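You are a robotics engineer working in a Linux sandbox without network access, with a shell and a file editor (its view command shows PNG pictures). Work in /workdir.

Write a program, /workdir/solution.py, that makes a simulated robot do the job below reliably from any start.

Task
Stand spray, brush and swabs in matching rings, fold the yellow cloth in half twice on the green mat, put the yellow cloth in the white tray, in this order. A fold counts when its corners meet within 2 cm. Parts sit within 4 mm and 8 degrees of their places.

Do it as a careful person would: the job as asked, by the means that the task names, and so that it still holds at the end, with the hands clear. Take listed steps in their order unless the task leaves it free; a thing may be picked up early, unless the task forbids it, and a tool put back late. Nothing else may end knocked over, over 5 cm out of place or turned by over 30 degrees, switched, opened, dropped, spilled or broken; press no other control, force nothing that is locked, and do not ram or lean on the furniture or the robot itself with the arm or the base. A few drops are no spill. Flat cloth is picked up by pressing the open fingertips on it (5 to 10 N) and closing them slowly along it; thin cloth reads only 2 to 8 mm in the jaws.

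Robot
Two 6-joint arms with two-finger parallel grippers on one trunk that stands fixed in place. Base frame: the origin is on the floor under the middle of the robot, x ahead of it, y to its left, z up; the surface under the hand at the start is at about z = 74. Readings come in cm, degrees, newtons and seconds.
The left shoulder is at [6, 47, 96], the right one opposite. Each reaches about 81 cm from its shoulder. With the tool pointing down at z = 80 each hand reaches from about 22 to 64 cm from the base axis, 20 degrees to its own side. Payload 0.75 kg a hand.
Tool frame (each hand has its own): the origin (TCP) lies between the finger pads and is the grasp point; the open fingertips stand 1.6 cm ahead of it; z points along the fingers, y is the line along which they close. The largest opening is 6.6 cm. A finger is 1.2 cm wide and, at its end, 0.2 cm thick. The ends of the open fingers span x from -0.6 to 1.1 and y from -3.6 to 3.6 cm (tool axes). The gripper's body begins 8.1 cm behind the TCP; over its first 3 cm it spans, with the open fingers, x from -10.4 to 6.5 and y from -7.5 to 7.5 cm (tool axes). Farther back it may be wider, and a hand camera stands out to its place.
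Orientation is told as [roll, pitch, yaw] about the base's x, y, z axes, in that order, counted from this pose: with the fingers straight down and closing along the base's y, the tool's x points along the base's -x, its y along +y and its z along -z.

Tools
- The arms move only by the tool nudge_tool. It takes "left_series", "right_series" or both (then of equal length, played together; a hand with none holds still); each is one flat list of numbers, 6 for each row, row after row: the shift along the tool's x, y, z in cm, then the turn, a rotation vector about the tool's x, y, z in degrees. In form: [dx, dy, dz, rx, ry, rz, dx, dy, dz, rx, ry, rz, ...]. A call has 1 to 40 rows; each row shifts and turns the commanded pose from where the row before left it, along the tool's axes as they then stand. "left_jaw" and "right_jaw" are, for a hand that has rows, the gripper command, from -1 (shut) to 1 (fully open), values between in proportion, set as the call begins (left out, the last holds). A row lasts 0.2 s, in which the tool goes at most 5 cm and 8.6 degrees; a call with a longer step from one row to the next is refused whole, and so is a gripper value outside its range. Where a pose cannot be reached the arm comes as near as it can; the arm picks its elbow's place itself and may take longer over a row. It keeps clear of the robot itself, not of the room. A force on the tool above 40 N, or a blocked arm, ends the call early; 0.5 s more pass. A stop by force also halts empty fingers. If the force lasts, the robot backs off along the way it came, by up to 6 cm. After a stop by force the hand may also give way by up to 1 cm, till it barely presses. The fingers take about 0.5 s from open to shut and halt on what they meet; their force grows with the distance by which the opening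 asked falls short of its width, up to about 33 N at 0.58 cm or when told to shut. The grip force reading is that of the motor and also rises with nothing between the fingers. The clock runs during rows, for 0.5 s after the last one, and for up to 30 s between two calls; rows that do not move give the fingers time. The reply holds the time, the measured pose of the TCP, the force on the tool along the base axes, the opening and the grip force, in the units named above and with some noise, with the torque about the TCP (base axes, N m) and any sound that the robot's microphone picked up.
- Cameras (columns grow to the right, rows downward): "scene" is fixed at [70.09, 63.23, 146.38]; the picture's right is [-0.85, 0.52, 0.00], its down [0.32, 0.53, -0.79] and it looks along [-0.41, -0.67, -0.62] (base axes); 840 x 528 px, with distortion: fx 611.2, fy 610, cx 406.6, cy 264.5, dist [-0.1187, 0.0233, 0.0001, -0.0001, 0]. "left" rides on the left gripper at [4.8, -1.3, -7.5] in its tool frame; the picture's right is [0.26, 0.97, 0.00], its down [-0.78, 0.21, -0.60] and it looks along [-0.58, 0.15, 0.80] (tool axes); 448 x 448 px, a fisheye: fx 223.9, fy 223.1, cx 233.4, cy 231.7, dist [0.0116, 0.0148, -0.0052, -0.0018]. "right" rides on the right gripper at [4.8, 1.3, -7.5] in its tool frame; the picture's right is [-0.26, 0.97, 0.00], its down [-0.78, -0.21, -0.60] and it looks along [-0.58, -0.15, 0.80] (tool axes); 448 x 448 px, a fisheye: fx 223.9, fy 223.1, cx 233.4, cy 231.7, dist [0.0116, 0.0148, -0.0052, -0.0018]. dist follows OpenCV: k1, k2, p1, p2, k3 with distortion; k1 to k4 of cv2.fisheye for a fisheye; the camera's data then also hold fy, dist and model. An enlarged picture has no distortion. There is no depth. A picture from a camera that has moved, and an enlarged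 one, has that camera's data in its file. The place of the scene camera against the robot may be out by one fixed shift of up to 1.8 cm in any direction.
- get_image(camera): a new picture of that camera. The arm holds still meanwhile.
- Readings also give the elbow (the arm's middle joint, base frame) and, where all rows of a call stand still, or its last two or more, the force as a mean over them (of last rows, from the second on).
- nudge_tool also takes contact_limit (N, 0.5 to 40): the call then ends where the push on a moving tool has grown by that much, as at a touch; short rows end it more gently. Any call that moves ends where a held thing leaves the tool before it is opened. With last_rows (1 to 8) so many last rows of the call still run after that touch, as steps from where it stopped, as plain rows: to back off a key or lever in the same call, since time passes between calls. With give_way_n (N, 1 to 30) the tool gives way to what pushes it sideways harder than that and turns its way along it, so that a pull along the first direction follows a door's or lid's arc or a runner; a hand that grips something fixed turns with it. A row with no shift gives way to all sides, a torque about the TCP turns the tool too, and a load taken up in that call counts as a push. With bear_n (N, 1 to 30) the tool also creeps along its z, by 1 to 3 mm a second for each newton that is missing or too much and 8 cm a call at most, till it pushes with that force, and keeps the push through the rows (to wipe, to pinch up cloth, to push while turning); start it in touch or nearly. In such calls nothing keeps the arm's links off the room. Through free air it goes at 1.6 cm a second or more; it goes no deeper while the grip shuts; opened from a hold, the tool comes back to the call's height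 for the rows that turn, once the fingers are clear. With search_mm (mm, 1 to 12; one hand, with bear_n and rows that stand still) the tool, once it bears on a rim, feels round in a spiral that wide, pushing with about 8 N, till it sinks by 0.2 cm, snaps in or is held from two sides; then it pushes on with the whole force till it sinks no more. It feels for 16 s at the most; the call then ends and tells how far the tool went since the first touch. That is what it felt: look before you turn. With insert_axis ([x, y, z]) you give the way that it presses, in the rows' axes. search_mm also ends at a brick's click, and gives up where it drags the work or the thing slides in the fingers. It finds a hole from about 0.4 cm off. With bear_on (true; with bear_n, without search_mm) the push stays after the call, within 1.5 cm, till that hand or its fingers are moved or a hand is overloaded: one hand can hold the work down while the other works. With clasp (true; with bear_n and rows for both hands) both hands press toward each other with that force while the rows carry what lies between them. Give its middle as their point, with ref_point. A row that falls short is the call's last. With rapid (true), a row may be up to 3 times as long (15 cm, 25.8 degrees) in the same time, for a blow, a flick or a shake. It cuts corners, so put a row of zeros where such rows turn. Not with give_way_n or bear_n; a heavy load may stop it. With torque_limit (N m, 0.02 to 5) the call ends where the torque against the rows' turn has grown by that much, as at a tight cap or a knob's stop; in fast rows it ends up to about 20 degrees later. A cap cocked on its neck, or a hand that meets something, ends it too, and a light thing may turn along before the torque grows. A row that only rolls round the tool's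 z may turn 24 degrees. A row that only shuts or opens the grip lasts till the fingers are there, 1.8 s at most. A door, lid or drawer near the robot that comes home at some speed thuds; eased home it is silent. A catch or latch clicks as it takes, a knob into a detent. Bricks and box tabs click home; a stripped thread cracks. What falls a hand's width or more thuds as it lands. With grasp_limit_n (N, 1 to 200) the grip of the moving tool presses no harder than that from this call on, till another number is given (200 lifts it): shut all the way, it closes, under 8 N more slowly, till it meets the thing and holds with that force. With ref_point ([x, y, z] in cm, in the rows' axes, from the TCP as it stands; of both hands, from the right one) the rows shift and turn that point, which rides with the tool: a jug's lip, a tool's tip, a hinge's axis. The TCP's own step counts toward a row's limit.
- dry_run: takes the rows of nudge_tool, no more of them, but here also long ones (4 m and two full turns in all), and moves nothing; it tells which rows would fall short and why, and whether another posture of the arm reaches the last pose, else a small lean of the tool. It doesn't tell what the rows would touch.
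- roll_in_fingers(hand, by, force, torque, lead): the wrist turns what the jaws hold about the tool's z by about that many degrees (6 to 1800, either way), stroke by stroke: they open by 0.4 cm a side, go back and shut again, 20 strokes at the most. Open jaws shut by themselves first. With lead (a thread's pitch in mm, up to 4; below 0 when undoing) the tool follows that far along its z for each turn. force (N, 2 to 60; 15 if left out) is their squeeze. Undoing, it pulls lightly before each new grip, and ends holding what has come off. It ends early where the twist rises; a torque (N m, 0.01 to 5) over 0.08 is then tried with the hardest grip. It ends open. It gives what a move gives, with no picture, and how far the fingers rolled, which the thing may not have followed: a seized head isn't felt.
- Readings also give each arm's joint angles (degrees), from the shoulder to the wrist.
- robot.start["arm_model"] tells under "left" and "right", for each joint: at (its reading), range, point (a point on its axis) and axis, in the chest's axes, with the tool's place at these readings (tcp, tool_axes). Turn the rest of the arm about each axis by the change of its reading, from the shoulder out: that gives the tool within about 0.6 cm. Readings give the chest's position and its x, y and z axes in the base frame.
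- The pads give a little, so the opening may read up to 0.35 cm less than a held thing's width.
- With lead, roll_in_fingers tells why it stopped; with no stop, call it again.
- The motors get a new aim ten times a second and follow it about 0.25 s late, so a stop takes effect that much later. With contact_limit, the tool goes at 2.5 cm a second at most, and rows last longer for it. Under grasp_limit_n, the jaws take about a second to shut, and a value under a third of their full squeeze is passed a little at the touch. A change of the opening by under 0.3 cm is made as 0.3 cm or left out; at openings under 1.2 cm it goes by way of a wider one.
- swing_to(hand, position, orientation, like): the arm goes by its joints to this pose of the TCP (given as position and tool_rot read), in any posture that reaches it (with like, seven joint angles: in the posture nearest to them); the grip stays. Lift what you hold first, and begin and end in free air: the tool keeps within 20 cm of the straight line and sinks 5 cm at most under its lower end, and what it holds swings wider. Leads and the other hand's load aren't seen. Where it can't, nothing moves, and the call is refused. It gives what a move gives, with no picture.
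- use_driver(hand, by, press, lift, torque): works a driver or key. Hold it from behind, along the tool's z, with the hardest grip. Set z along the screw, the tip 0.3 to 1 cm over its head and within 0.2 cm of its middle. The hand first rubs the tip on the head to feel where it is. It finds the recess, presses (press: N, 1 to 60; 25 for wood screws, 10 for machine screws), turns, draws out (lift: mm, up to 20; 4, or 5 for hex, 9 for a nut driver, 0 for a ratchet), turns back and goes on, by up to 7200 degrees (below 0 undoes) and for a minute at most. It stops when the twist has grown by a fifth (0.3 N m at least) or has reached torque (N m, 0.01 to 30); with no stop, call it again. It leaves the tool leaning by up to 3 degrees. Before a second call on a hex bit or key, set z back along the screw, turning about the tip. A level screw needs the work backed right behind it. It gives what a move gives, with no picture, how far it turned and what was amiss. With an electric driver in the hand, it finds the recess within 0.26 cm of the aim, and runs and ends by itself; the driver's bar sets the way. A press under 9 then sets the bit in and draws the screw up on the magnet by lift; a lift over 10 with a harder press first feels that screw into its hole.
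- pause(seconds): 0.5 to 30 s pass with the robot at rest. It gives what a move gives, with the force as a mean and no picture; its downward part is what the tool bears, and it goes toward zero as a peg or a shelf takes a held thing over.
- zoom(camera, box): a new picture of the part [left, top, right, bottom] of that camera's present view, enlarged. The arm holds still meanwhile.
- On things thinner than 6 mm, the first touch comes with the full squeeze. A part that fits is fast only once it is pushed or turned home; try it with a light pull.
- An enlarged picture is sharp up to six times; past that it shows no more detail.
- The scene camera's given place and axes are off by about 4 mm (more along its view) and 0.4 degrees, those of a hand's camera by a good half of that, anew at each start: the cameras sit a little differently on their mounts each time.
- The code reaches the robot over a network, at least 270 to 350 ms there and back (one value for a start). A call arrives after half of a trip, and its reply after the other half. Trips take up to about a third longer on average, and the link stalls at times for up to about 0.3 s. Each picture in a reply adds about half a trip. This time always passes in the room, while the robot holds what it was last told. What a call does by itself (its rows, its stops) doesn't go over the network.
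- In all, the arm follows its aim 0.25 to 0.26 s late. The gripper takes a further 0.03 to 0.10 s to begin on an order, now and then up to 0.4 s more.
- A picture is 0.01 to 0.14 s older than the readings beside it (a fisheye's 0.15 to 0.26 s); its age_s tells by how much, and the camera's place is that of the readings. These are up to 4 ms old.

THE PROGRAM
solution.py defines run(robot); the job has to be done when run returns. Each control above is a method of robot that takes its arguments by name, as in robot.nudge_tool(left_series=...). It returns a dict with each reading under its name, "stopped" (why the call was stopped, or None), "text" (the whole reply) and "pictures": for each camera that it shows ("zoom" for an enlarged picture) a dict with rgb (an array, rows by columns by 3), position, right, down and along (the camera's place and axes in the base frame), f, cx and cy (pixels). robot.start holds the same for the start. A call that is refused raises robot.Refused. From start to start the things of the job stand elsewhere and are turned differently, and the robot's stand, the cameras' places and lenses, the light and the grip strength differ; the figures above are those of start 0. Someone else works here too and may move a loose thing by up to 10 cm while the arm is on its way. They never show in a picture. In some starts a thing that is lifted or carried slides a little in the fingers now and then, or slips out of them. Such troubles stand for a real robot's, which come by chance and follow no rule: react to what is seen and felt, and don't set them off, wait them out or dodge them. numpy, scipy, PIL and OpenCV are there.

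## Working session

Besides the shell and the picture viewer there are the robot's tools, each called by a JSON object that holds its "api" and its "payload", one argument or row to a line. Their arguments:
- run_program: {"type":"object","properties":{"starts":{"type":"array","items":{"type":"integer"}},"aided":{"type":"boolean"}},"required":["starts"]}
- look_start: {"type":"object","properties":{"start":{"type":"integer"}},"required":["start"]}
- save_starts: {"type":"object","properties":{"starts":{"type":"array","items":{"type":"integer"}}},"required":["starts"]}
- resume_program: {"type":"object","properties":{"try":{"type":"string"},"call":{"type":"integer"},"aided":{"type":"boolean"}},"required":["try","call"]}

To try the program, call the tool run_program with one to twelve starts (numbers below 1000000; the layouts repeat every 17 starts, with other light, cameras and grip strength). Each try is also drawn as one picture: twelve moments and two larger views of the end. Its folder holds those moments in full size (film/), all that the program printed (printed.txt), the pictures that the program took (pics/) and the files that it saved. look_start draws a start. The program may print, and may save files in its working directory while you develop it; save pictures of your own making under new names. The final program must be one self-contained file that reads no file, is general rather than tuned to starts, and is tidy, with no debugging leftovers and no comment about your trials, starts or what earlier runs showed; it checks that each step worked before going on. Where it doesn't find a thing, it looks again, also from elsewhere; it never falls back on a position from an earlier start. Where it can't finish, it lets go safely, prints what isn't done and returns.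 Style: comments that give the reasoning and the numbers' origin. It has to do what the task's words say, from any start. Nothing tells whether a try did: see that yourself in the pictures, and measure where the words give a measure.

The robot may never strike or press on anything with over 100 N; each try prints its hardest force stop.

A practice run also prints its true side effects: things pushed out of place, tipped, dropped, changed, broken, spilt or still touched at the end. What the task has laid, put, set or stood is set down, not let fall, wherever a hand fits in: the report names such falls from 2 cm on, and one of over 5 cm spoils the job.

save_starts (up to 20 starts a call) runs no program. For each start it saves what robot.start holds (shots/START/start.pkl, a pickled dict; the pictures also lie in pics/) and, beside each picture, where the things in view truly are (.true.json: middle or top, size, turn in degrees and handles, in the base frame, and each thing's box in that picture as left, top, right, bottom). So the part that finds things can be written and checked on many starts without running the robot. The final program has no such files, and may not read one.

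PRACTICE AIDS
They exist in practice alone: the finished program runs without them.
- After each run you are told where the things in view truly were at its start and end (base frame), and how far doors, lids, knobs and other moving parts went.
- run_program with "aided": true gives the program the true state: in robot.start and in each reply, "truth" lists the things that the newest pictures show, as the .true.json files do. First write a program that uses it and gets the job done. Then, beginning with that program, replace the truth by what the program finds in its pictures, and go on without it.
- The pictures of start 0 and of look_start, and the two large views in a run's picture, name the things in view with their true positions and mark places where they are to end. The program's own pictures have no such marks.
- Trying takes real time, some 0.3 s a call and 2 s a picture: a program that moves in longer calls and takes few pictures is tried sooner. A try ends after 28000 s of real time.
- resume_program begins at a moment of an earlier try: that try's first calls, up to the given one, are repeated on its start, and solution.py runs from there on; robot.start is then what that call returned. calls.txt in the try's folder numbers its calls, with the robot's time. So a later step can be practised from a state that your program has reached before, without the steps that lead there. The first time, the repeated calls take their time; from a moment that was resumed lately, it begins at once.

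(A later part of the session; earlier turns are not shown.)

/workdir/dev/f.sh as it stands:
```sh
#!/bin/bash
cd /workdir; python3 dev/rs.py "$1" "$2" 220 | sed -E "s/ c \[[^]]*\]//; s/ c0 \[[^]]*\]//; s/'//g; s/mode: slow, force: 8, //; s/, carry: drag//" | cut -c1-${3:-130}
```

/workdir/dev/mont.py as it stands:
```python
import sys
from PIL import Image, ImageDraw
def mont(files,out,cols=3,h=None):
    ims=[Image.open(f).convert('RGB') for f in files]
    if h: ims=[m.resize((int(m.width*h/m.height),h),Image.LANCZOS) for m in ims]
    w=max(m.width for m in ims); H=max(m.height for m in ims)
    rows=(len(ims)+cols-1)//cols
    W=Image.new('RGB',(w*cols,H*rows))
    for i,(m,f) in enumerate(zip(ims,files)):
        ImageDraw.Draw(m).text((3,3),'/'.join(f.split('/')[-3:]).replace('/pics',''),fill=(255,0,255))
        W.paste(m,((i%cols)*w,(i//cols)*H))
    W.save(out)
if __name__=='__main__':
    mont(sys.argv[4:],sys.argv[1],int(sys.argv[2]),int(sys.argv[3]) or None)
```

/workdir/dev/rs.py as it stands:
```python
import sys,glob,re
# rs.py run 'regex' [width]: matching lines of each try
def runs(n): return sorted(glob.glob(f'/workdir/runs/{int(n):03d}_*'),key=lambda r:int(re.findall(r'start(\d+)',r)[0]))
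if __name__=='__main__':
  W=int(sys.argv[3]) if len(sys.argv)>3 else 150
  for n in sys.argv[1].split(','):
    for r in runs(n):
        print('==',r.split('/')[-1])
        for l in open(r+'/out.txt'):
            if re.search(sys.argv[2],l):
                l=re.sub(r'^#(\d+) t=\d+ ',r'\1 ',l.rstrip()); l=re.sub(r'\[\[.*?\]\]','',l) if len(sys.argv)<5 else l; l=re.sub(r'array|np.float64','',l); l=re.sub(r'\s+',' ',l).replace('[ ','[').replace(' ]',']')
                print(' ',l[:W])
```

```bash
cd /workdir; ls; ls src; cat src/x_hang.py
```

```text
__pycache__
dev
pics
runs
shots
solution.py
src
start0
summ.py
a_base.py
b_rig.py
c_mat.py
d_solids.py
dbg.py
e_bench.py
f_items.py
g_cloth.py
mk.sh
old
x_hang.py
z_items.py
def CLOTH(rig, tag, hands=(), pts=None, m=4):
    for h in hands:
        v = rig.look(h); z = rig.enlarge(h, v, [h.pose[0] + h.pose[1][:, 2] * 1.3] if pts is None else [pts[h]], m); LOG.image(z.rgb, tag.strip() + '_' + h.name); LOG.keep(tag.strip() + '_' + h.name, v, z)
    if not hands: rig.look()
    c = np.array(TRUE('yellow cloth')); t = LOG.truth['yellow cloth']
    P(tag, 'c', t['centre'], 'top', t['top_z'], 'c0', c[0], '3-0', (c[3] - c[0]).round(1), '2-1', (c[2] - c[1]).round(1), '0-1', (c[0] - c[1]).round(1), 'max %.1f' % max(length(a - b) for a in c for b in c))
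    return c

def SCENE(rig, tag, point, m=18):
    v = rig.look(); LOG.image(rig.enlarge(None, v, [point], m).rgb, tag); CLOTH(rig, '  ' + tag)


def reachable(t, point, axes):
    radial = bearing(point - t.hand.shoulder)
    for lean in range(0, 50):
        pose = t.pose(point, turn(heading(radial - 90) * lean) @ axes)
        if length(t.hand.elbow_and_wrist(t.hand.as_read(pose))[1] - t.hand.shoulder) < 58.6: break
    return pose

def nip(F, hand, middle, along, w, V, ks):
    rig = F.rig; force = V['force']
    for attempt in range(4):
        t = Touch(hand, at_height(middle - along * w / 2, MAT_TOP + LAYER), along)
        F.hover([t], 4, w); F.press(t, force, w); p0 = t.point; gs = []
        c = np.array(TRUE('yellow cloth')); before = (c[ks[0]] + c[ks[1]]) / 2
        if V['mode'] == 'slow':
            for _ in range(3):
                st = rig.stay([hand], 14, jaws={hand: 0}, grasp_limit_n=7.9, **t.bearing_down(force)); gs.append(hand.opening)
                if not st: break
        else:
            for o in list(np.arange(w - 0.5, 1.1, -0.5)) + [0]: rig.stay([hand], 1, jaws={hand: o}, grasp_limit_n=200, **t.bearing_down(force)); gs.append(hand.opening)
        rig.stay([hand], 3, jaws={hand: 0}, grasp_limit_n=200); g = hand.opening
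        F.lift(t, 2.0); rig.look(); c = np.array(TRUE('yellow cloth')); off = ((c[ks[0]] + c[ks[1]]) / 2 - t.point) @ along
        v = rig.look(hand); LOG.keep('nip_' + hand.name, v, rig.look(), point=t.point)
        P('NIP', hand.name, attempt, gs[-2:], g, hand.opening, 'aim err %.2f' % ((p0 - before) @ along), 'ASYM %.2f' % off, 'span %.1f' % length(c[ks[0]] - c[ks[1]]))
        if hand.opening > 0.12: return t
        t.spot = at_height(t.point, MAT_TOP + LAYER); F.press(t, 4)
        rig.stay([hand], 4, jaws={hand: w + 0.5}, **t.bearing_down(4)); F.lift(t, 3); rig.look()
        c = np.array(TRUE('yellow cloth')); P('  reopened span %.1f' % length(c[ks[0]] - c[ks[1]]), LOG.truth['yellow cloth']['top_z'])
        m = (c[ks[0]] + c[ks[1]]) / 2; middle = middle + along * ((m - middle) @ along + np.clip(off, -0.3, 0.3))
    raise Trouble('no nip')

def rim_in(view, guess, out, z):
    pts, ns = cloth_border(view, z); side = np.cross(UP, out)
    use = (ns @ out > 0.7) & (np.abs((pts - guess) @ side) < 1.5) & (np.abs((pts - guess) @ out) < 2.0)
    return guess + out * np.median((pts[use] - guess) @ out) if use.sum() > 3 else guess

def pinch(F, hand, rim, out, d, layers, roll, force=7, least=0.12, stance=None, lift=2.5):
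    rig = F.rig; w = d + 1.1
    for attempt in range(3):
        t = Touch(hand, at_height(rim - out * d, MAT_TOP + layers * LAYER * 0.7), out, roll)
        if stance:
            t.yaw, t.lean = stance; t.axes = turn(np.cross(UP, out) * roll) @ tool_axes(*stance); t.tip = np.array([np.clip(0.06 * t.lean, -0.6, 0.6), 0, TIP]); t.roll = roll
        r = rim_in(F.hover([t], 4, w)[0], rim, out, MAT_TOP + 0.15); P('  rim', r - rim); rim = r; t.spot = at_height(rim - out * d, t.spot[2])
        F.press(t, force, w); p0 = t.spot
        ims = []
        for o in list(np.arange(w - 0.7, 1.15, -0.7)) + [0]:
            rig.push({hand: level(t.spot + out * o / 2 - t.point)}, 2, jaws={hand: o}, grasp_limit_n=200, **t.bearing_down(force))
        rig.stay([hand], 3, jaws={hand: 0}, grasp_limit_n=200)
        P('PINCHED', hand.name, attempt, t.lean, hand.opening, level(p0 - rim + out * d), level(t.point - t.spot))
        if hand.opening > least:
            t.grip = p0; F.lift(t, lift); v = rig.look(hand); ims.append(rig.enlarge(hand, v, [t.point], 5).rgb)
            LOG.image(np.hstack([cv2.resize(m, (260, 260), interpolation=cv2.INTER_AREA) for m in ims]), 'pinch'); LOG.keep('pinch', v); return t
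        rig.stay([hand], 2, jaws={hand: 2}); F.lift(t, 3)
    raise Trouble('no pinch')

def lay(F, ts, ends, yaw, u, hang, extra, power, tag, clear=1.0):
    rig = F.rig; high = ends[0][2] + hang + clear; axes = [turn(UP * yaw) @ t.axes for t in ts]; starts = [t.point for t in ts]
    rig.move({t.hand: [reachable(t, at_height(p, z), t.axes) for z in np.linspace(p[2], high, 5)] for t, p in zip(ts, starts)}, step=1.2, hold=1)
    SCENE(rig, 'up' + tag, np.mean([t.point for t in ts], 0) - UP * 6, 15)
    P('  gaps', *[t.hand.opening for t in ts])
    m0, m1 = np.mean(starts, 0), np.mean(ends, 0) - u * (hang + extra)
    def carried(e, p, x): return at_height(m0 + (m1 - m0) * x + turn(UP * yaw * x) @ ((p - m0) * (1 - x) + x * turn(-UP * yaw) @ (e - np.mean(ends, 0))), high)
    rig.move({t.hand: [reachable(t, carried(e, p, x), turn(UP * yaw * x) @ t.axes) for x in np.linspace(0.1, 1, 10)] for t, e, p in zip(ts, ends, starts)}, step=1.5, hold=1)
    if tag == '2': SCENE(rig, 'turned' + tag, np.mean([t.point for t in ts], 0) - UP * 6, 15); P('  gaps', *[t.hand.opening for t in ts])
    s = np.linspace(0, 1, 13)
    def path(t, e, a, ss): return [reachable(t, e - u * (hang + extra) * (1 - x) + UP * (hang + clear) * (1 - x ** power), a) for x in ss]
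    rig.move({t.hand: path(t, e, a, s[1:]) for t, e, a in zip(ts, ends, axes)}, step=1.2, hold=1)
    CLOTH(rig, '  down' + tag)
    rig.stay([t.hand for t in ts], 2, jaws={t.hand: 2.4 for t in ts})
    rig.move({t.hand: [reachable(t, t.point + UP * 5, t.hand.pose[1])] for t in ts}, step=1.0)

def transfer(F, bench, sheet, out, V):
    rig, R = F.rig, bench.right
    for views in bench.overviews(bench.beyond_tray()):
        if bench.see_tray(views): break
    tray = bench.tray; o = sheet.outline
    out = max((sheet.away, -sheet.away, sheet.left, -sheet.left), key=lambda d: d @ out); side = np.cross(UP, out)
    middle = out * ((o @ out).max() + (o @ out).min()) / 2 + side * ((o @ side).max() + (o @ side).min()) / 2 + UP * MAT_TOP
    rim = middle + out * ((o[np.abs((o - middle) @ side) < 1] - middle) @ out).max(); span = 2 * length(rim - middle)
    t = pinch(F, R, rim, out, V['dT'], 4, V['rT']); p = t.point
    u = heading(tray.yaw - 90); yaw = wrap(bearing(u) - bearing(out)); hang = span - 1.3
    end = at_height(tray.well + u * 5.9, TRAY_FLOOR + 1.0); axes = turn(UP * yaw) @ t.axes
    if V['carry'] == 'drag':
        H = 10; mid = at_height(end - u * 9, TABLE + H)
        rig.move({R: [reachable(t, at_height(p + out * 2, TABLE + H), t.axes), reachable(t, mid, axes)]}, step=1.2, hold=1)
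        SCENE(rig, 'overT', t.point - UP * 7, 15)
        rig.move({R: [reachable(t, end - u * 9 * (1 - x) + UP * (mid[2] - end[2]) * (1 - x ** 1.4), axes) for x in np.linspace(0.1, 1, 10)]}, step=1.0, hold=1)
    else:
        high = TABLE + hang + 5; start = end - u * (hang + 2)
        rig.move({R: [reachable(t, at_height(p - out * x * 3, p[2] + (high - p[2]) * x), t.axes) for x in np.linspace(0.2, 1, 5)] + [reachable(t, at_height(start, high), axes)]}, step=1.2, hold=3)
        SCENE(rig, 'overT', t.point - UP * 9, 15)
        rig.move({R: [reachable(t, start + u * (hang + 2) * x + UP * (hang + 1) * (1 - x ** 1.4), axes) for x in np.linspace(0, 1, 13)]}, step=1.2, hold=1)
    CLOTH(rig, '  laid')
    rig.stay([R], 2, jaws={R: 2.4})
    rig.move({R: [raised(R.pose, 6)]}, step=1.0)
    bench.travel({R: (at_height(tray.well - heading(0) * 5, TABLE + 18), tool_axes(0))}, jaws={R: 6.6})
    CLOTH(rig, 'TRAY', [R], {R: tray.well}, 12); P('well', tray.well, TRUE('white tray'))

def flip(F, bench, sheet, V):
    rig, R, L, mat = F.rig, bench.right, bench.left, bench.mat; o = sheet.outline
    c = np.array(TRUE('yellow cloth')); c[:, 2] = MAT_TOP; a, b = (c[1] + c[2]) / 2, (c[0] + c[3]) / 2
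    left = unit(b - a); away = np.cross(left, UP); m = a + away * V['e']
    rim = m - left * ((o[np.abs((o - m) @ away) < 1] - m) @ -left).max()
    t = pinch(F, R, rim, -left, V['d'], 2, V['roll']); p = t.point; H = V['H']; upright = tool_axes(t.yaw)
    inset = level(t.grip - a); P('  inset %.2f %.2f' % (inset @ left, inset @ away))
    pull = max((a + b)[1] / 2 - (-6.5), 0)
    p = at_height(t.grip - left * (pull + 0.5), MAT_TOP + 5.5)
    rig.move({R: [t.pose(at_height(t.grip, MAT_TOP + 5), t.axes), t.pose(p, upright)]}, step=1.0, hold=1)
    if V['dip']:
        p = at_height(p + left * 0.5, MAT_TOP + (3.5 if p[1] > mat.middle[1] - 26 and p[1] < mat.middle[1] - 19 else 1.5)); rig.move({R: [t.pose(p, upright)]}, step=1.0, hold=1)
    SCENE(rig, 'pulled', t.point + left * 9, 15)
    c2 = np.array(TRUE('yellow cloth')); b2 = (c2[0] + c2[3]) / 2; P('  dragged', pull, level(b2 - b), R.opening)
    end = at_height(b2 + mirrored(inset, left) - left * V['short'], MAT_TOP + 1.2)
    def pose(x):
        f = (1 - np.cos(np.pi * x)) / 2
        return reachable(t, p + f * (end - p) + UP * (H - (p[2] + end[2]) / 2 + MAT_TOP) * np.sin(np.pi * x) ** 0.9, upright)
    rig.move({R: [pose(x) for x in np.linspace(0.05, 0.5, 10)]}, step=1.2); SCENE(rig, 'up2', t.point - UP * 4, 14)
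    rig.move({R: [pose(x) for x in np.linspace(0.55, 0.85, 7)]}, step=1.2, hold=1); bench.locate(R)
    rig.move({R: [pose(x) for x in np.linspace(0.9, 1, 3)]}, step=0.8, hold=1)
    SCENE(rig, 'down2', t.point - left * 5, 13); P('  moved', level(np.array(TRUE('yellow cloth'))[0] - c2[0]), 'miss', t.point - end)
    LOG.keep('down2', rig.look(R), rig.look(L), rig.look())
    rig.move({R: [(R.pose[0] + left * 0.7 + UP * 0.3, R.pose[1])]}, step=0.5, hold=1, jaws={R: 2.6}); rig.move({R: [raised(R.pose, 5)]}, step=1.0)

def corners(rig):
    rig.look(); return np.array(TRUE('yellow cloth'))

def top_drag(F, hand, spot, shift, layers, force=3):
    t = Touch(hand, at_height(spot, MAT_TOP + layers * LAYER), heading(90)); F.hover([t], 4); F.drag(t, level(shift), force)

def square(F, hand, start, shift):
    t = Touch(hand, at_height(start, MAT_TOP + 0.1), unit(shift)); F.hover([t], 4); F.press(t, 3); goal = start + shift
    for _ in range(2):
        rest = level(goal - t.point)
        if length(rest) > 0.2: F.rig.push({hand: rest}, int(length(rest) / 0.6) + 1, **t.bearing_down(3))
    F.rig.push({hand: -unit(shift) * 0.8}, 1); F.lift(t, 3)

def rolled(t, point, roll):
    for more in range(0, 50):
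        pose = t.pose(point, turn(np.cross(UP, t.out) * (roll - more * t.hand.side)) @ tool_axes(t.yaw, t.lean))
        if length(t.hand.elbow_and_wrist(t.hand.as_read(pose))[1] - t.hand.shoulder) < 58.6: break
    return pose

def flip2(F, bench, sheet, V):
    rig, R, L, mat = F.rig, bench.right, bench.left, bench.mat; o = sheet.outline
    c = np.array(TRUE('yellow cloth')); c[:, 2] = MAT_TOP; a, b = (c[1] + c[2]) / 2, (c[0] + c[3]) / 2
    left = unit(b - a); away = np.cross(left, UP); yaw = bearing(away)
    wide = ((o[np.abs((o - a) @ left - 2.5) < 1] - a) @ away).max()
    def rim(e):
        m = a + away * e; return m - left * ((o[np.abs((o - m) @ away) < 1] - m) @ -left).max()
    bench.travel({R: (at_height([40, -24], TABLE + 18), tool_axes(0)), L: (at_height([32, 5], TABLE + 18), tool_axes(-90))}, step=4.0)
    rig.move({L: [(L.pose[0], tool_axes(-170))]})
    tL = pinch(F, L, rim(V['e']), -left, V['d'], 2, V['roll'], stance=(yaw + 180, -V['lean']), lift=1.5)
    rig.move({L: [rolled(tL, at_height(tL.grip, MAT_TOP + 1.8), -14)]}, hold=1)
    tR = pinch(F, R, rim(wide - V['e2']), -left, V['d'], 2, V['roll'], stance=(yaw, -3), lift=1.5)
    ts = [tL, tR]; rolls = {L: -14, R: 12}; insets = [level(t.grip - a) for t in ts]; P('  insets', *insets, 'wide %.1f' % wide)
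    SCENE(rig, 'both', (tL.point + tR.point) / 2 + UP * 4, 16)
    mid = (tL.grip + tR.grip) / 2; back = -left * (mid[1] + 13)
    rig.move({t.hand: [rolled(t, at_height(t.grip + back * x, MAT_TOP + h), rolls[t.hand]) for x, h in ((0.1, 3), (0.5, 8), (1, V['H']), (1.1, 12))] for t in ts}, step=1.0, hold=1)
    SCENE(rig, 'pulled', (tL.point + tR.point) / 2 + left * 9 - UP * 5, 17); LOG.keep('pulled', bench.locate(L), bench.locate(R), rig.look())
    c2 = np.array(TRUE('yellow cloth')); b2 = (c2[0] + c2[3]) / 2; P('  dragged', level(b2 - b), b2, L.opening, R.opening)
    ends = [at_height(b2 + mirrored(i, left) + left * V['over'], MAT_TOP + 1.2) for i in insets]; ps = [t.point for t in ts]
    def pose(k, x):
        f = np.sin(np.pi / 2 * x); g = np.cos(np.pi / 2 * x) ** 1.2
        return rolled(ts[k], at_height(ps[k] + f * (ends[k] - ps[k]), ends[k][2] + g * (ps[k][2] - ends[k][2])), rolls[ts[k].hand] * (1 - 0.5 * x))
    rig.move({t.hand: [pose(k, x) for x in np.linspace(0.07, 0.72, 10)] for k, t in enumerate(ts)}, step=1.2, hold=1); LOG.keep('near', bench.locate(L), bench.locate(R), rig.look())
    rig.move({t.hand: [pose(k, x) for x in np.linspace(0.8, 0.999, 4)] for k, t in enumerate(ts)}, step=0.8, hold=1)
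    SCENE(rig, 'down2', (tL.point + tR.point) / 2 - left * 5, 14); P('  moved', level(np.array(TRUE('yellow cloth'))[0] - c2[0]), 'miss', *[t.point - e for t, e in zip(ts, ends)])
    rig.move({h: [(h.pose[0] + left * 0.7 + UP * 0.3, h.pose[1])] for h in rig.hands}, step=0.5, hold=1, jaws={h: 2.6 for h in rig.hands})
    rig.move({h: [raised(h.pose, 5), (h.pose[0] + UP * 12 + left * 8 * h.side, h.pose[1])] for h in rig.hands}, step=1.2)
    rig.move({L: [(L.pose[0] + left * 6, tool_axes(-90))]})

def run(robot):
    robot = LOG.wrap(robot)
    try:
        V = dict(mode='slow', force=8, w=4.45, e=(2.6, 4.5)[VAR % 2], e2=2.2, lean=14, H=17, d=(2.6, 3.3)[VAR // 2 % 2], roll=(10, 14, 7.5)[VAR // 4 % 3], over=-0.5, dT=(2.5, 3.2)[VAR // 3 % 2], rT=12, carry=('drag', 'hang')[(VAR + VAR // 2) % 2]); P('V', V)
        bench = Bench(robot); bench.survey(); rig = bench.rig; mat = bench.mat
        F = Folder(bench); sheet = F.see(1); hands = rig.hands; L, R = hands
        away, left = heading(mat.yaw), heading(mat.yaw + 90); cs = np.array(TRUE('yellow cloth'))
        mids = [(cs[0] + cs[3]) / 2 - sheet.left * 1.6 - sheet.away * 0.1, (cs[1] + cs[2]) / 2 + sheet.left * 1.6 + sheet.away * 0.1]
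        ts = [nip(F, h, m, sheet.away, V['w'], V, ks) for h, m, ks in zip(hands, mids, ((0, 3), (1, 2)))]
        half = length(mids[0] - mids[1]) / 2; yaw = wrap(mat.yaw - bearing(ts[0].point - ts[1].point) + 90)
        centre = mat.middle + left * (12 - mat.middle[1])
        ends = [centre - away * 2.5 + left * half * h.side + UP * 0.6 for h in hands]
        lay(F, ts, ends, yaw, away, 16.1 - 2.4, 5, 1.4, '1', 2.0)
        sheet = F.see(2); CLOTH(rig, 'FOLD1', [R], {R: sheet.middle}, 12)
        flip2(F, bench, sheet, V)
        sheet = F.see(4); c = CLOTH(rig, 'FOLD2', [R], {R: sheet.middle}, 11)
        bench.travel({R: bench.parked(R)}, step=4.0)
        err = level(c[[0, 1, 3]].mean(0) - c[2])
        if length(err) < 5:
            top_drag(F, L, c[2] + away * 2.5 - left * 2.5, err, 4); c = CLOTH(rig, 'FIX2', [L], {L: c[0]}, 6)
        sheet = F.see(4)
        bench.travel({L: bench.parked(L)}, step=4.0)
        transfer(F, bench, sheet, -left, V)
    except Exception as e:
        import traceback; P('TROUBLE', traceback.format_exc()[-700:])
    finally:
        LOG.save()
```

```bash
cd /workdir; dev/f.sh 028 ' V |NIP|FOLD|FIX|PINCHED|inset|pulled|TRAY|TROUBLE' 150
```

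```text
== 028_start1
  0 V {w: 4.45, e: 2.6, e2: 2.2, lean: 14, H: 17, d: 2.6, roll: 10, over: -0.5, dT: 2.5, rT: 12}
  18 NIP left 0 [0.75] 0.75 0.19 aim err -0.22 ASYM 0.57 span 28.5
  28 NIP right 0 [1.25] 0.59 0.19 aim err 0.31 ASYM -0.12 span 28.9
  43 FOLD1 top 75.5 3-0 [-2.8 -2.6 -0.1] 2-1 [0.7 -2.4 -0.1] 0-1 [0.9 32.4 0.] max 34.8
  54 PINCHED left 0 -14 0.32 [0.07 -0.12 0.] [-0.36 -0.11 0.]
  68 PINCHED right 0 -3 0.26 [-0.07 0.06 0.] [-0.17 0.49 0.]
  71 insets [2.63 1.38 0.] [13.77 1.97 0.] wide 16.1
  78 pulled top 88.0 3-0 [-2.8 -2.5 -0.1] 2-1 [1.2 -0.1 3.2] 0-1 [2.4 26.2 -9.5] max 29.2
  98 FOLD2 top 76.5 3-0 [-2.8 -2.5 0.] 2-1 [-11.8 12. 0.1] 0-1 [-11.3 11.2 -0.2] max 16.8
  117 PINCHED right 0 0 0.83 [-0.07 -0.15 0.] [0.32 -0.07 0.]
  131 TRAY top 77.4 3-0 [-2.6 -2.6 0.] 2-1 [-14. 9.3 0.1] 0-1 [-11.3 11.3 -0.2] max 16.8
== 028_start25
  0 V {w: 4.45, e: 4.5, e2: 2.2, lean: 14, H: 17, d: 2.6, roll: 10, over: -0.5, dT: 2.5, rT: 12, carry: hang}
  18 NIP left 0 [0.25] 0.21 0.21 aim err -0.23 ASYM -0.14 span 28.1
  28 NIP right 0 [0.27] 0.23 0.23 aim err -0.11 ASYM 0.11 span 28.9
  43 FOLD1 top 75.6 3-0 [0.4 -0.8 -0.2] 2-1 [0.4 -0.2 -0.1] 0-1 [-0.2 32.3 0.1] max 32.5
  54 PINCHED left 0 -14 0.61 [0.23 -0.52 0.] [-0.24 -0.15 0.]
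  68 PINCHED right 0 -3 0.19 [0.1 0.14 0.] [0.04 0.26 0.]
  72 insets [4.71 1.9 0.] [13.81 2. 0.] wide 15.9
  79 pulled top 88.6 3-0 [1.1 0.2 -0.2] 2-1 [-0.1 -1.5 -1.3] 0-1 [-2.6 22.4 -14.1] max 27.4
  99 FOLD2 top 77.9 3-0 [1.2 0.1 -0.2] 2-1 [0.4 -1.3 0.1] 0-1 [-2.5 -0.9 -0.2] max 2.9
  109 FIX2 top 77.7 3-0 [1.8 0. -0.1] 2-1 [-0.1 -1.3 0.1] 0-1 [-1.8 -1.3 -0.3] max 2.2
  127 PINCHED right 0 0 0.76 [0.14 0.24 0.] [0.27 -0.34 0.]
  141 TRAY top 79.3 3-0 [-5.1 -10.9 0.1] 2-1 [-9.8 -10.3 1.4] 0-1 [-3.5 0.9 -0.3] max 14.3
== 028_start39
  0 V {w: 4.45, e: 2.6, e2: 2.2, lean: 14, H: 17, d: 3.3, roll: 10, over: -0.5, dT: 2.5, rT: 12, carry: hang}
  18 NIP left 0 [0.23] 0.23 0.19 aim err -0.11 ASYM 0.03 span 28.5
  28 NIP right 0 [0.27] 0.27 0.27 aim err 0.02 ASYM 0.09 span 29.0
  43 FOLD1 top 75.6 3-0 [0.4 -1. -0.2] 2-1 [0.6 -0.9 -0.1] 0-1 [0.7 32.3 -0.1] max 33.2
  55 PINCHED left 0 -14 0.34 [0.25 -0.15 0.] [0.1 0.19 0.]
  70 PINCHED right 0 -3 0.61 [0.15 0.11 0.] [0.1 0.23 0.]
  74 insets [2.91 2.6 0.] [13.14 2.94 0.] wide 15.1
  81 pulled top 89.7 3-0 [2.6 0.8 0.] 2-1 [0.2 -0.2 -1.3] 0-1 [-3.4 21.9 -15.4] max 27.4
  101 FOLD2 top 77.4 3-0 [2.6 0.9 -0.1] 2-1 [1.4 -1.5 0.8] 0-1 [-1.3 -1.2 -0.2] max 2.9
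  111 FIX2 top 77.4 3-0 [3.8 -0.2 0.] 2-1 [1.3 -1.5 0.8] 0-1 [-1.2 -1.1 -0.1] max 3.8
  129 PINCHED right 0 0 0.87 [-0.07 -0.17 0.] [0.22 0.09 0.]
  143 TRAY top 79.8 3-0 [-2.3 -12.5 0.7] 2-1 [-7.7 -14.6 0.] 0-1 [-1.7 0.9 -0.3] max 16.6
== 028_start65
  0 V {w: 4.45, e: 4.5, e2: 2.2, lean: 14, H: 17, d: 3.3, roll: 10, over: -0.5, dT: 3.2, rT: 12}
  18 NIP left 0 [0.26] 0.26 0.26 aim err -0.20 ASYM 0.14 span 28.7
  28 NIP right 0 [0.26] 0.22 0.22 aim err 0.05 ASYM -0.28 span 29.1
  43 FOLD1 top 75.5 3-0 [0.2 -0.8 -0.2] 2-1 [0.6 -0.9 -0.1] 0-1 [0.7 32.3 0.1] max 33.2
  55 PINCHED left 0 -14 0.38 [0.03 -0.24 0.] [-0.55 -0.19 0.]
  69 PINCHED right 0 -3 0.32 [0.15 -0.03 0.] [0.09 -0.04 0.]
  72 insets [4.58 2.67 0.] [13.44 2.9 0.] wide 15.4
  79 pulled top 88.8 3-0 [2.1 0.9 -0.1] 2-1 [-1.1 0.7 -2.2] 0-1 [-4.6 23.7 -14.3] max 28.6
  99 FOLD2 top 77.3 3-0 [2.1 0.9 0.] 2-1 [1.2 -4.2 -0.1] 0-1 [-0.7 -0.6 -0.9] max 4.6
  110 FIX2 top 77.0 3-0 [2.2 -1.8 0.] 2-1 [1.2 -1.6 0.3] 0-1 [-0.7 -1.1 -0.4] max 3.3
  129 PINCHED right 0 0 0.67 [-0.14 -0.19 0.] [0.14 -0.03 0.]
  143 TRAY top 77.0 3-0 [2.3 -1.6 0.] 2-1 [1.2 -1.6 -0.2] 0-1 [-0.7 0.1 -0.7] max 2.8
== 028_start71
  0 V {w: 4.45, e: 2.6, e2: 2.2, lean: 14, H: 17, d: 2.6, roll: 14, over: -0.5, dT: 3.2, rT: 12}
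  18 NIP left 0 [0.24] 0.24 0.24 aim err -0.14 ASYM 0.18 span 29.0
  28 NIP right 0 [0.24] 0.22 0.22 aim err 0.31 ASYM 0.01 span 29.1
  43 FOLD1 top 75.6 3-0 [0.2 -1. -0.2] 2-1 [0.5 -0.9 -0.1] 0-1 [-0.1 32.3 0.1] max 33.2
  54 PINCHED left 0 -14 0.17 [0.1 0.42 0.] [-0.08 -0.26 0.]
  68 PINCHED right 0 -3 0.7 [0.22 0.06 0.] [0.14 0.2 0.]
  72 insets [2.69 2.33 0.] [14.09 1.89 0.] wide 16.1
  79 pulled top 89.5 3-0 [4.4 0.8 0.] 2-1 [10.5 -4.3 -13.4] 0-1 [-4.1 22.7 -15.2] max 30.7
  99 FOLD2 top 77.4 3-0 [4.5 0.9 0.] 2-1 [9.6 -13.6 2.1] 0-1 [-2.3 -1. -0.2] max 17.5
  119 PINCHED right 0 0 0.34 [-0.09 -0.01 0.] [-0.17 0.43 0.]
  133 TRAY top 77.6 3-0 [4.1 0.3 -0.6] 2-1 [0.8 -5.5 0.] 0-1 [-2.1 -0.6 0.3] max 5.7
== 028_start101
  0 V {w: 4.45, e: 4.5, e2: 2.2, lean: 14, H: 17, d: 2.6, roll: 14, over: -0.5, dT: 3.2, rT: 12, carry: hang}
  18 NIP left 0 [0.23] 0.18 0.18 aim err -0.19 ASYM -0.09 span 28.8
  28 NIP right 0 [0.26] 0.21 0.21 aim err 0.24 ASYM 0.21 span 29.0
  43 FOLD1 top 75.6 3-0 [0.1 -0.9 -0.2] 2-1 [0.3 -0.8 -0.1] 0-1 [-0.7 32.4 0.1] max 33.2
  54 PINCHED left 0 -14 0.0 [0.17 -0.7 0.] [-0.13 0.18 0.]
  65 PINCHED left 1 -14 0.78 [0.4 -0.26 0.] [-0.22 -0.07 0.]
  79 PINCHED right 0 -3 0.23 [0.06 0.03 0.] [0.17 0.02 0.]
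  82 insets [4.83 2.59 0.] [13.36 2.39 0.] wide 15.6
  89 pulled top 87.9 3-0 [0.6 -0.2 -0.2] 2-1 [0.2 -0.3 -0.3] 0-1 [-2.7 23.5 -13.4] max 27.3
  109 FOLD2 top 76.5 3-0 [0.6 -0.2 -0.2] 2-1 [0.5 -0.2 0.1] 0-1 [0.4 1.4 -0.2] max 1.6
  119 FIX2 top 76.5 3-0 [0.5 -0.6 -0.3] 2-1 [0.3 -0.2 0.2] 0-1 [0.5 1. -0.1] max 1.3
  138 PINCHED right 0 0 0.31 [0.08 0.12 0.] [0.24 0.48 0.]
  152 TRAY top 77.7 3-0 [2.2 -0.9 -0.1] 2-1 [-0.3 -0.7 0.] 0-1 [-1. 1.5 -0.2] max 2.4
== 028_start106
  0 V {w: 4.45, e: 2.6, e2: 2.2, lean: 14, H: 17, d: 3.3, roll: 14, over: -0.5, dT: 2.5, rT: 12, carry: hang}
  18 NIP left 0 [0.27] 0.21 0.21 aim err -0.13 ASYM 0.07 span 28.7
  28 NIP right 0 [0.27] 0.27 0.27 aim err 0.38 ASYM -0.14 span 29.0
  43 FOLD1 top 75.5 3-0 [0.3 -1. -0.2] 2-1 [0.5 -0.9 -0.1] 0-1 [0.7 32.3 -0.1] max 33.2
  55 PINCHED left 0 -14 0.81 [0.27 -0.26 0.] [-0.16 -0.09 0.]
  70 PINCHED right 0 -3 0.27 [0.16 0.15 0.] [0.22 -0.05 0.]
  74 insets [2.91 2.29 0.] [13.93 2.58 0.] wide 15.9
  81 pulled top 88.8 3-0 [0.7 -0.2 -0.2] 2-1 [0.2 -0.2 -0.8] 0-1 [1. 23.4 -13.6] max 27.1
  101 FOLD2 top 77.2 3-0 [0.7 -0.3 -0.2] 2-1 [0.4 -1.4 0.8] 0-1 [-1.1 -1.8 0.2] max 2.1
  111 FIX2 top 76.6 3-0 [1.1 -0.3 -0.2] 2-1 [0.1 -1.4 0.6] 0-1 [-0.9 -2. 0.1] max 2.3
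  129 PINCHED right 0 0 0.69 [0.19 0.19 0.] [0.32 -0.03 0.]
  143 TRAY top 78.3 3-0 [2. 0. 0.] 2-1 [-2.4 -3.2 0.4] 0-1 [-1.8 -2.9 0.] max 4.0
== 028_start129
  0 V {w: 4.45, e: 4.5, e2: 2.2, lean: 14, H: 17, d: 3.3, roll: 14, over: -0.5, dT: 2.5, rT: 12}
  18 NIP left 0 [0.23] 0.18 0.18 aim err -0.02 ASYM -0.02 span 28.9
  28 NIP right 0 [0.21] 0.21 0.2 aim err 0.22 ASYM 0.05 span 29.0
  43 FOLD1 top 75.5 3-0 [0.3 -0.9 -0.2] 2-1 [0.2 -0.9 -0.1] 0-1 [0.3 32.3 0.1] max 33.2
  55 PINCHED left 0 -14 0.0 [0.05 0.12 0.] [-0.04 -0.11 0.]
  67 PINCHED left 1 -14 0.2 [-0.44 1.39 0.] [-0.04 -0.26 0.]
  84 PINCHED right 0 -3 0.21 [0.29 0.09 0.] [0.44 0.13 0.]
  88 insets [4.08 3.45 0.] [14.22 2.38 0.] wide 16.1
  95 pulled top 91.3 3-0 [4.2 5.9 0.1] 2-1 [12. 0.5 -12.3] 0-1 [-4.9 19.7 -14.9] max 29.6
  115 FOLD2 top 78.8 3-0 [4.2 6. 0.1] 2-1 [12.9 -7.5 0.6] 0-1 [-4.2 3. -0.4] max 21.0
  134 PINCHED right 0 0 0.66 [-0.17 -0.07 0.] [0.25 -0.02 0.]
  148 TRAY top 78.3 3-0 [4.3 3.8 1.2] 2-1 [10.4 -18.3 -2.7] 0-1 [-3.7 -4.5 -2.4] max 21.2
== 028_start142
  0 V {w: 4.45, e: 2.6, e2: 2.2, lean: 14, H: 17, d: 2.6, roll: 7.5, over: -0.5, dT: 2.5, rT: 12}
  18 NIP left 0 [0.26] 0.22 0.2 aim err -0.22 ASYM -0.07 span 28.9
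  28 NIP right 0 [0.31] 0.24 0.24 aim err 0.33 ASYM 0.13 span 29.1
  43 FOLD1 top 75.6 3-0 [0.1 -1.2 -0.2] 2-1 [0.6 -0.3 0.] 0-1 [-0.7 32.3 0.2] max 32.6
  54 PINCHED left 0 -14 0.19 [0.21 -0.29 0.] [0.55 0.37 0.]
  68 PINCHED right 0 -3 0.24 [0.38 0.39 0.] [0.21 -0.05 0.]
  72 insets [2.74 2.28 0.] [13.51 2.6 0.] wide 15.4
  79 pulled top 89.0 3-0 [0.6 -0.4 -0.2] 2-1 [11. -3.8 -9.4] 0-1 [1.2 24.2 -12.8] max 29.9
  99 FOLD2 top 77.7 3-0 [0.7 -0.4 -0.2] 2-1 [10. -13.3 0.5] 0-1 [-0.2 -1.9 0.] max 16.6
  118 PINCHED right 0 0 0.88 [0.14 -0.04 0.] [0.32 -0.15 0.]
  132 TRAY top 77.5 3-0 [0.7 -0.8 -0.2] 2-1 [-1.7 -3.1 -1.] 0-1 [-0.2 -1.2 -1.9] max 3.7
== 028_start154
  0 V {w: 4.45, e: 4.5, e2: 2.2, lean: 14, H: 17, d: 2.6, roll: 7.5, over: -0.5, dT: 3.2, rT: 12, carry: hang}
  18 NIP left 0 [0.27] 0.24 0.24 aim err -0.46 ASYM 0.11 span 28.7
  29 NIP right 0 [0.27] 0.24 0.24 aim err -0.05 ASYM 1.07 span 28.3
  44 FOLD1 top 75.6 3-0 [0.2 0.1 -0.3] 2-1 [-2.2 0.2 -0.1] 0-1 [-0.7 32.4 0.2] max 32.5
  55 PINCHED left 0 -14 0.24 [0.18 -0.2 0.] [-0.07 -0.01 0.]
  69 PINCHED right 0 -3 0.27 [-0.01 -0.08 0.] [0.12 0.11 0.]
  72 insets [4.72 2.42 0.] [13.06 2.08 0.] wide 15.2
  79 pulled top 88.1 3-0 [1.6 1.5 -0.2] 2-1 [1.5 -3.1 -11.3] 0-1 [-2.1 25.7 -13.2] max 30.4
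  99 FOLD2 top 78.3 3-0 [1.6 1.5 -0.2] 2-1 [11.9 -16.4 2.4] 0-1 [-1.9 -1.6 -1.1] max 20.7
  119 PINCHED right 0 0 0.45 [-0.01 0.17 0.] [0.6 0.52 0.]
  133 TRAY top 79.9 3-0 [2.4 1.4 0.] 2-1 [15.7 -11.5 2.6] 0-1 [-0.2 -1.6 -0.7] max 19.6
== 028_start178
  0 V {w: 4.45, e: 2.6, e2: 2.2, lean: 14, H: 17, d: 3.3, roll: 7.5, over: -0.5, dT: 3.2, rT: 12, carry: hang}
  18 NIP left 0 [0.29] 0.22 0.22 aim err -0.10 ASYM 0.02 span 28.7
  28 NIP right 0 [0.25] 0.22 0.22 aim err 0.12 ASYM 0.11 span 29.0
  43 FOLD1 top 75.5 3-0 [0.1 -1. -0.2] 2-1 [0.2 -0.7 -0.1] 0-1 [0. 32.4 0.1] max 33.1
  55 PINCHED left 0 -14 0.79 [0.18 -0.32 0.] [-0.37 -0.88 0.]
  69 PINCHED right 0 -3 0.72 [-0.2 -0.09 0.] [0.2 -0.02 0.]
  72 insets [2.77 2.4 0.] [13.42 2.59 0.] wide 15.8
  79 pulled top 88.5 3-0 [0.6 0.1 -0.2] 2-1 [0.4 -0.4 -0.6] 0-1 [0.3 23.4 -13.4] max 27.2
  99 FOLD2 top 76.9 3-0 [0.7 0.1 -0.2] 2-1 [0.4 -1.3 0.2] 0-1 [-0.8 -0.9 -0.3] max 1.4
  109 FIX2 top 76.8 3-0 [1. -0.4 -0.2] 2-1 [0.1 -1.4 0.1] 0-1 [-0.5 -1.2 -0.2] max 1.7
  128 PINCHED right 0 0 0.68 [0.02 0.07 0.] [0.21 0.03 0.]
  142 TRAY top 78.1 3-0 [1.8 1.3 0.] 2-1 [-1.1 -2.1 -0.6] 0-1 [1.4 -2.1 -2.1] max 4.7
== 028_start192
  0 V {w: 4.45, e: 4.5, e2: 2.2, lean: 14, H: 17, d: 3.3, roll: 7.5, over: -0.5, dT: 3.2, rT: 12}
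  18 NIP left 0 [0.29] 0.29 0.29 aim err -0.00 ASYM 0.31 span 28.8
  29 NIP right 0 [0.26] 0.26 0.26 aim err 0.05 ASYM -0.23 span 28.6
  44 FOLD1 top 75.5 3-0 [0.4 -0.9 -0.2] 2-1 [0.5 -1. -0.1] 0-1 [0.3 32.3 -0.1] max 33.3
  56 PINCHED left 0 -14 0.26 [0.03 -0.18 0.] [0.07 -0.75 0.]
  70 PINCHED right 0 -3 0.84 [-0.08 -0.18 0.] [0.06 0.17 0.]
  73 insets [4.56 2.6 0.] [12.96 2.13 0.] wide 15.2
  80 pulled top 88.5 3-0 [0.2 -0.9 -0.2] 2-1 [0.4 -2. -0.3] 0-1 [-1.1 21.4 -14.] max 27.2
  100 FOLD2 top 76.6 3-0 [0.3 -0.9 -0.2] 2-1 [0.7 -0.2 0.1] 0-1 [-0.2 0.2 -0.2] max 1.0
  111 FIX2 top 76.5 3-0 [0.6 -0.9 -0.2] 2-1 [0.4 -0.1 0.2] 0-1 [0. 0.2 -0.1] max 1.1
  130 PINCHED right 0 0 0.34 [0.11 -0.19 0.] [0.5 0.31 0.]
  144 TRAY top 76.5 3-0 [0.8 -0.2 -0.2] 2-1 [0.4 -0.2 0.2] 0-1 [0.2 1. -0.1] max 1.3
```

```bash
cd /workdir; ls runs/028_start192 | head -60; python3 dev/mont.py /tmp/m.png 4 400 $(for s in 39 65 178 192; do echo runs/028_start$s/dbg_*both.png runs/028_start$s/dbg_*pulled.png runs/028_start$s/dbg_*down2.png runs/028_start$s/dbg_*FOLD2_right.png; done)
```

```text
calls.txt
dbg_008_map.png
dbg_032_up1.png
dbg_042_map.png
dbg_044_FOLD1_right.png
dbg_059_pinch.png
dbg_073_pinch.png
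dbg_075_both.png
dbg_079_pulled.png
dbg_090_down2.png
dbg_098_map.png
dbg_100_FOLD2_right.png
dbg_111_FIX2_left.png
dbg_115_map.png
dbg_133_pinch.png
dbg_136_overT.png
dbg_144_TRAY_right.png
film
film.png
keep_018_nip_left.pkl
keep_029_nip_right.pkl
keep_044_FOLD1_right.pkl
keep_059_pinch.pkl
keep_073_pinch.pkl
keep_083_pulled.pkl
keep_087_near.pkl
keep_100_FOLD2_right.pkl
keep_111_FIX2_left.pkl
keep_133_pinch.pkl
keep_144_TRAY_right.pkl
log.pkl
out.txt
pics
printed.txt
solution.py
```

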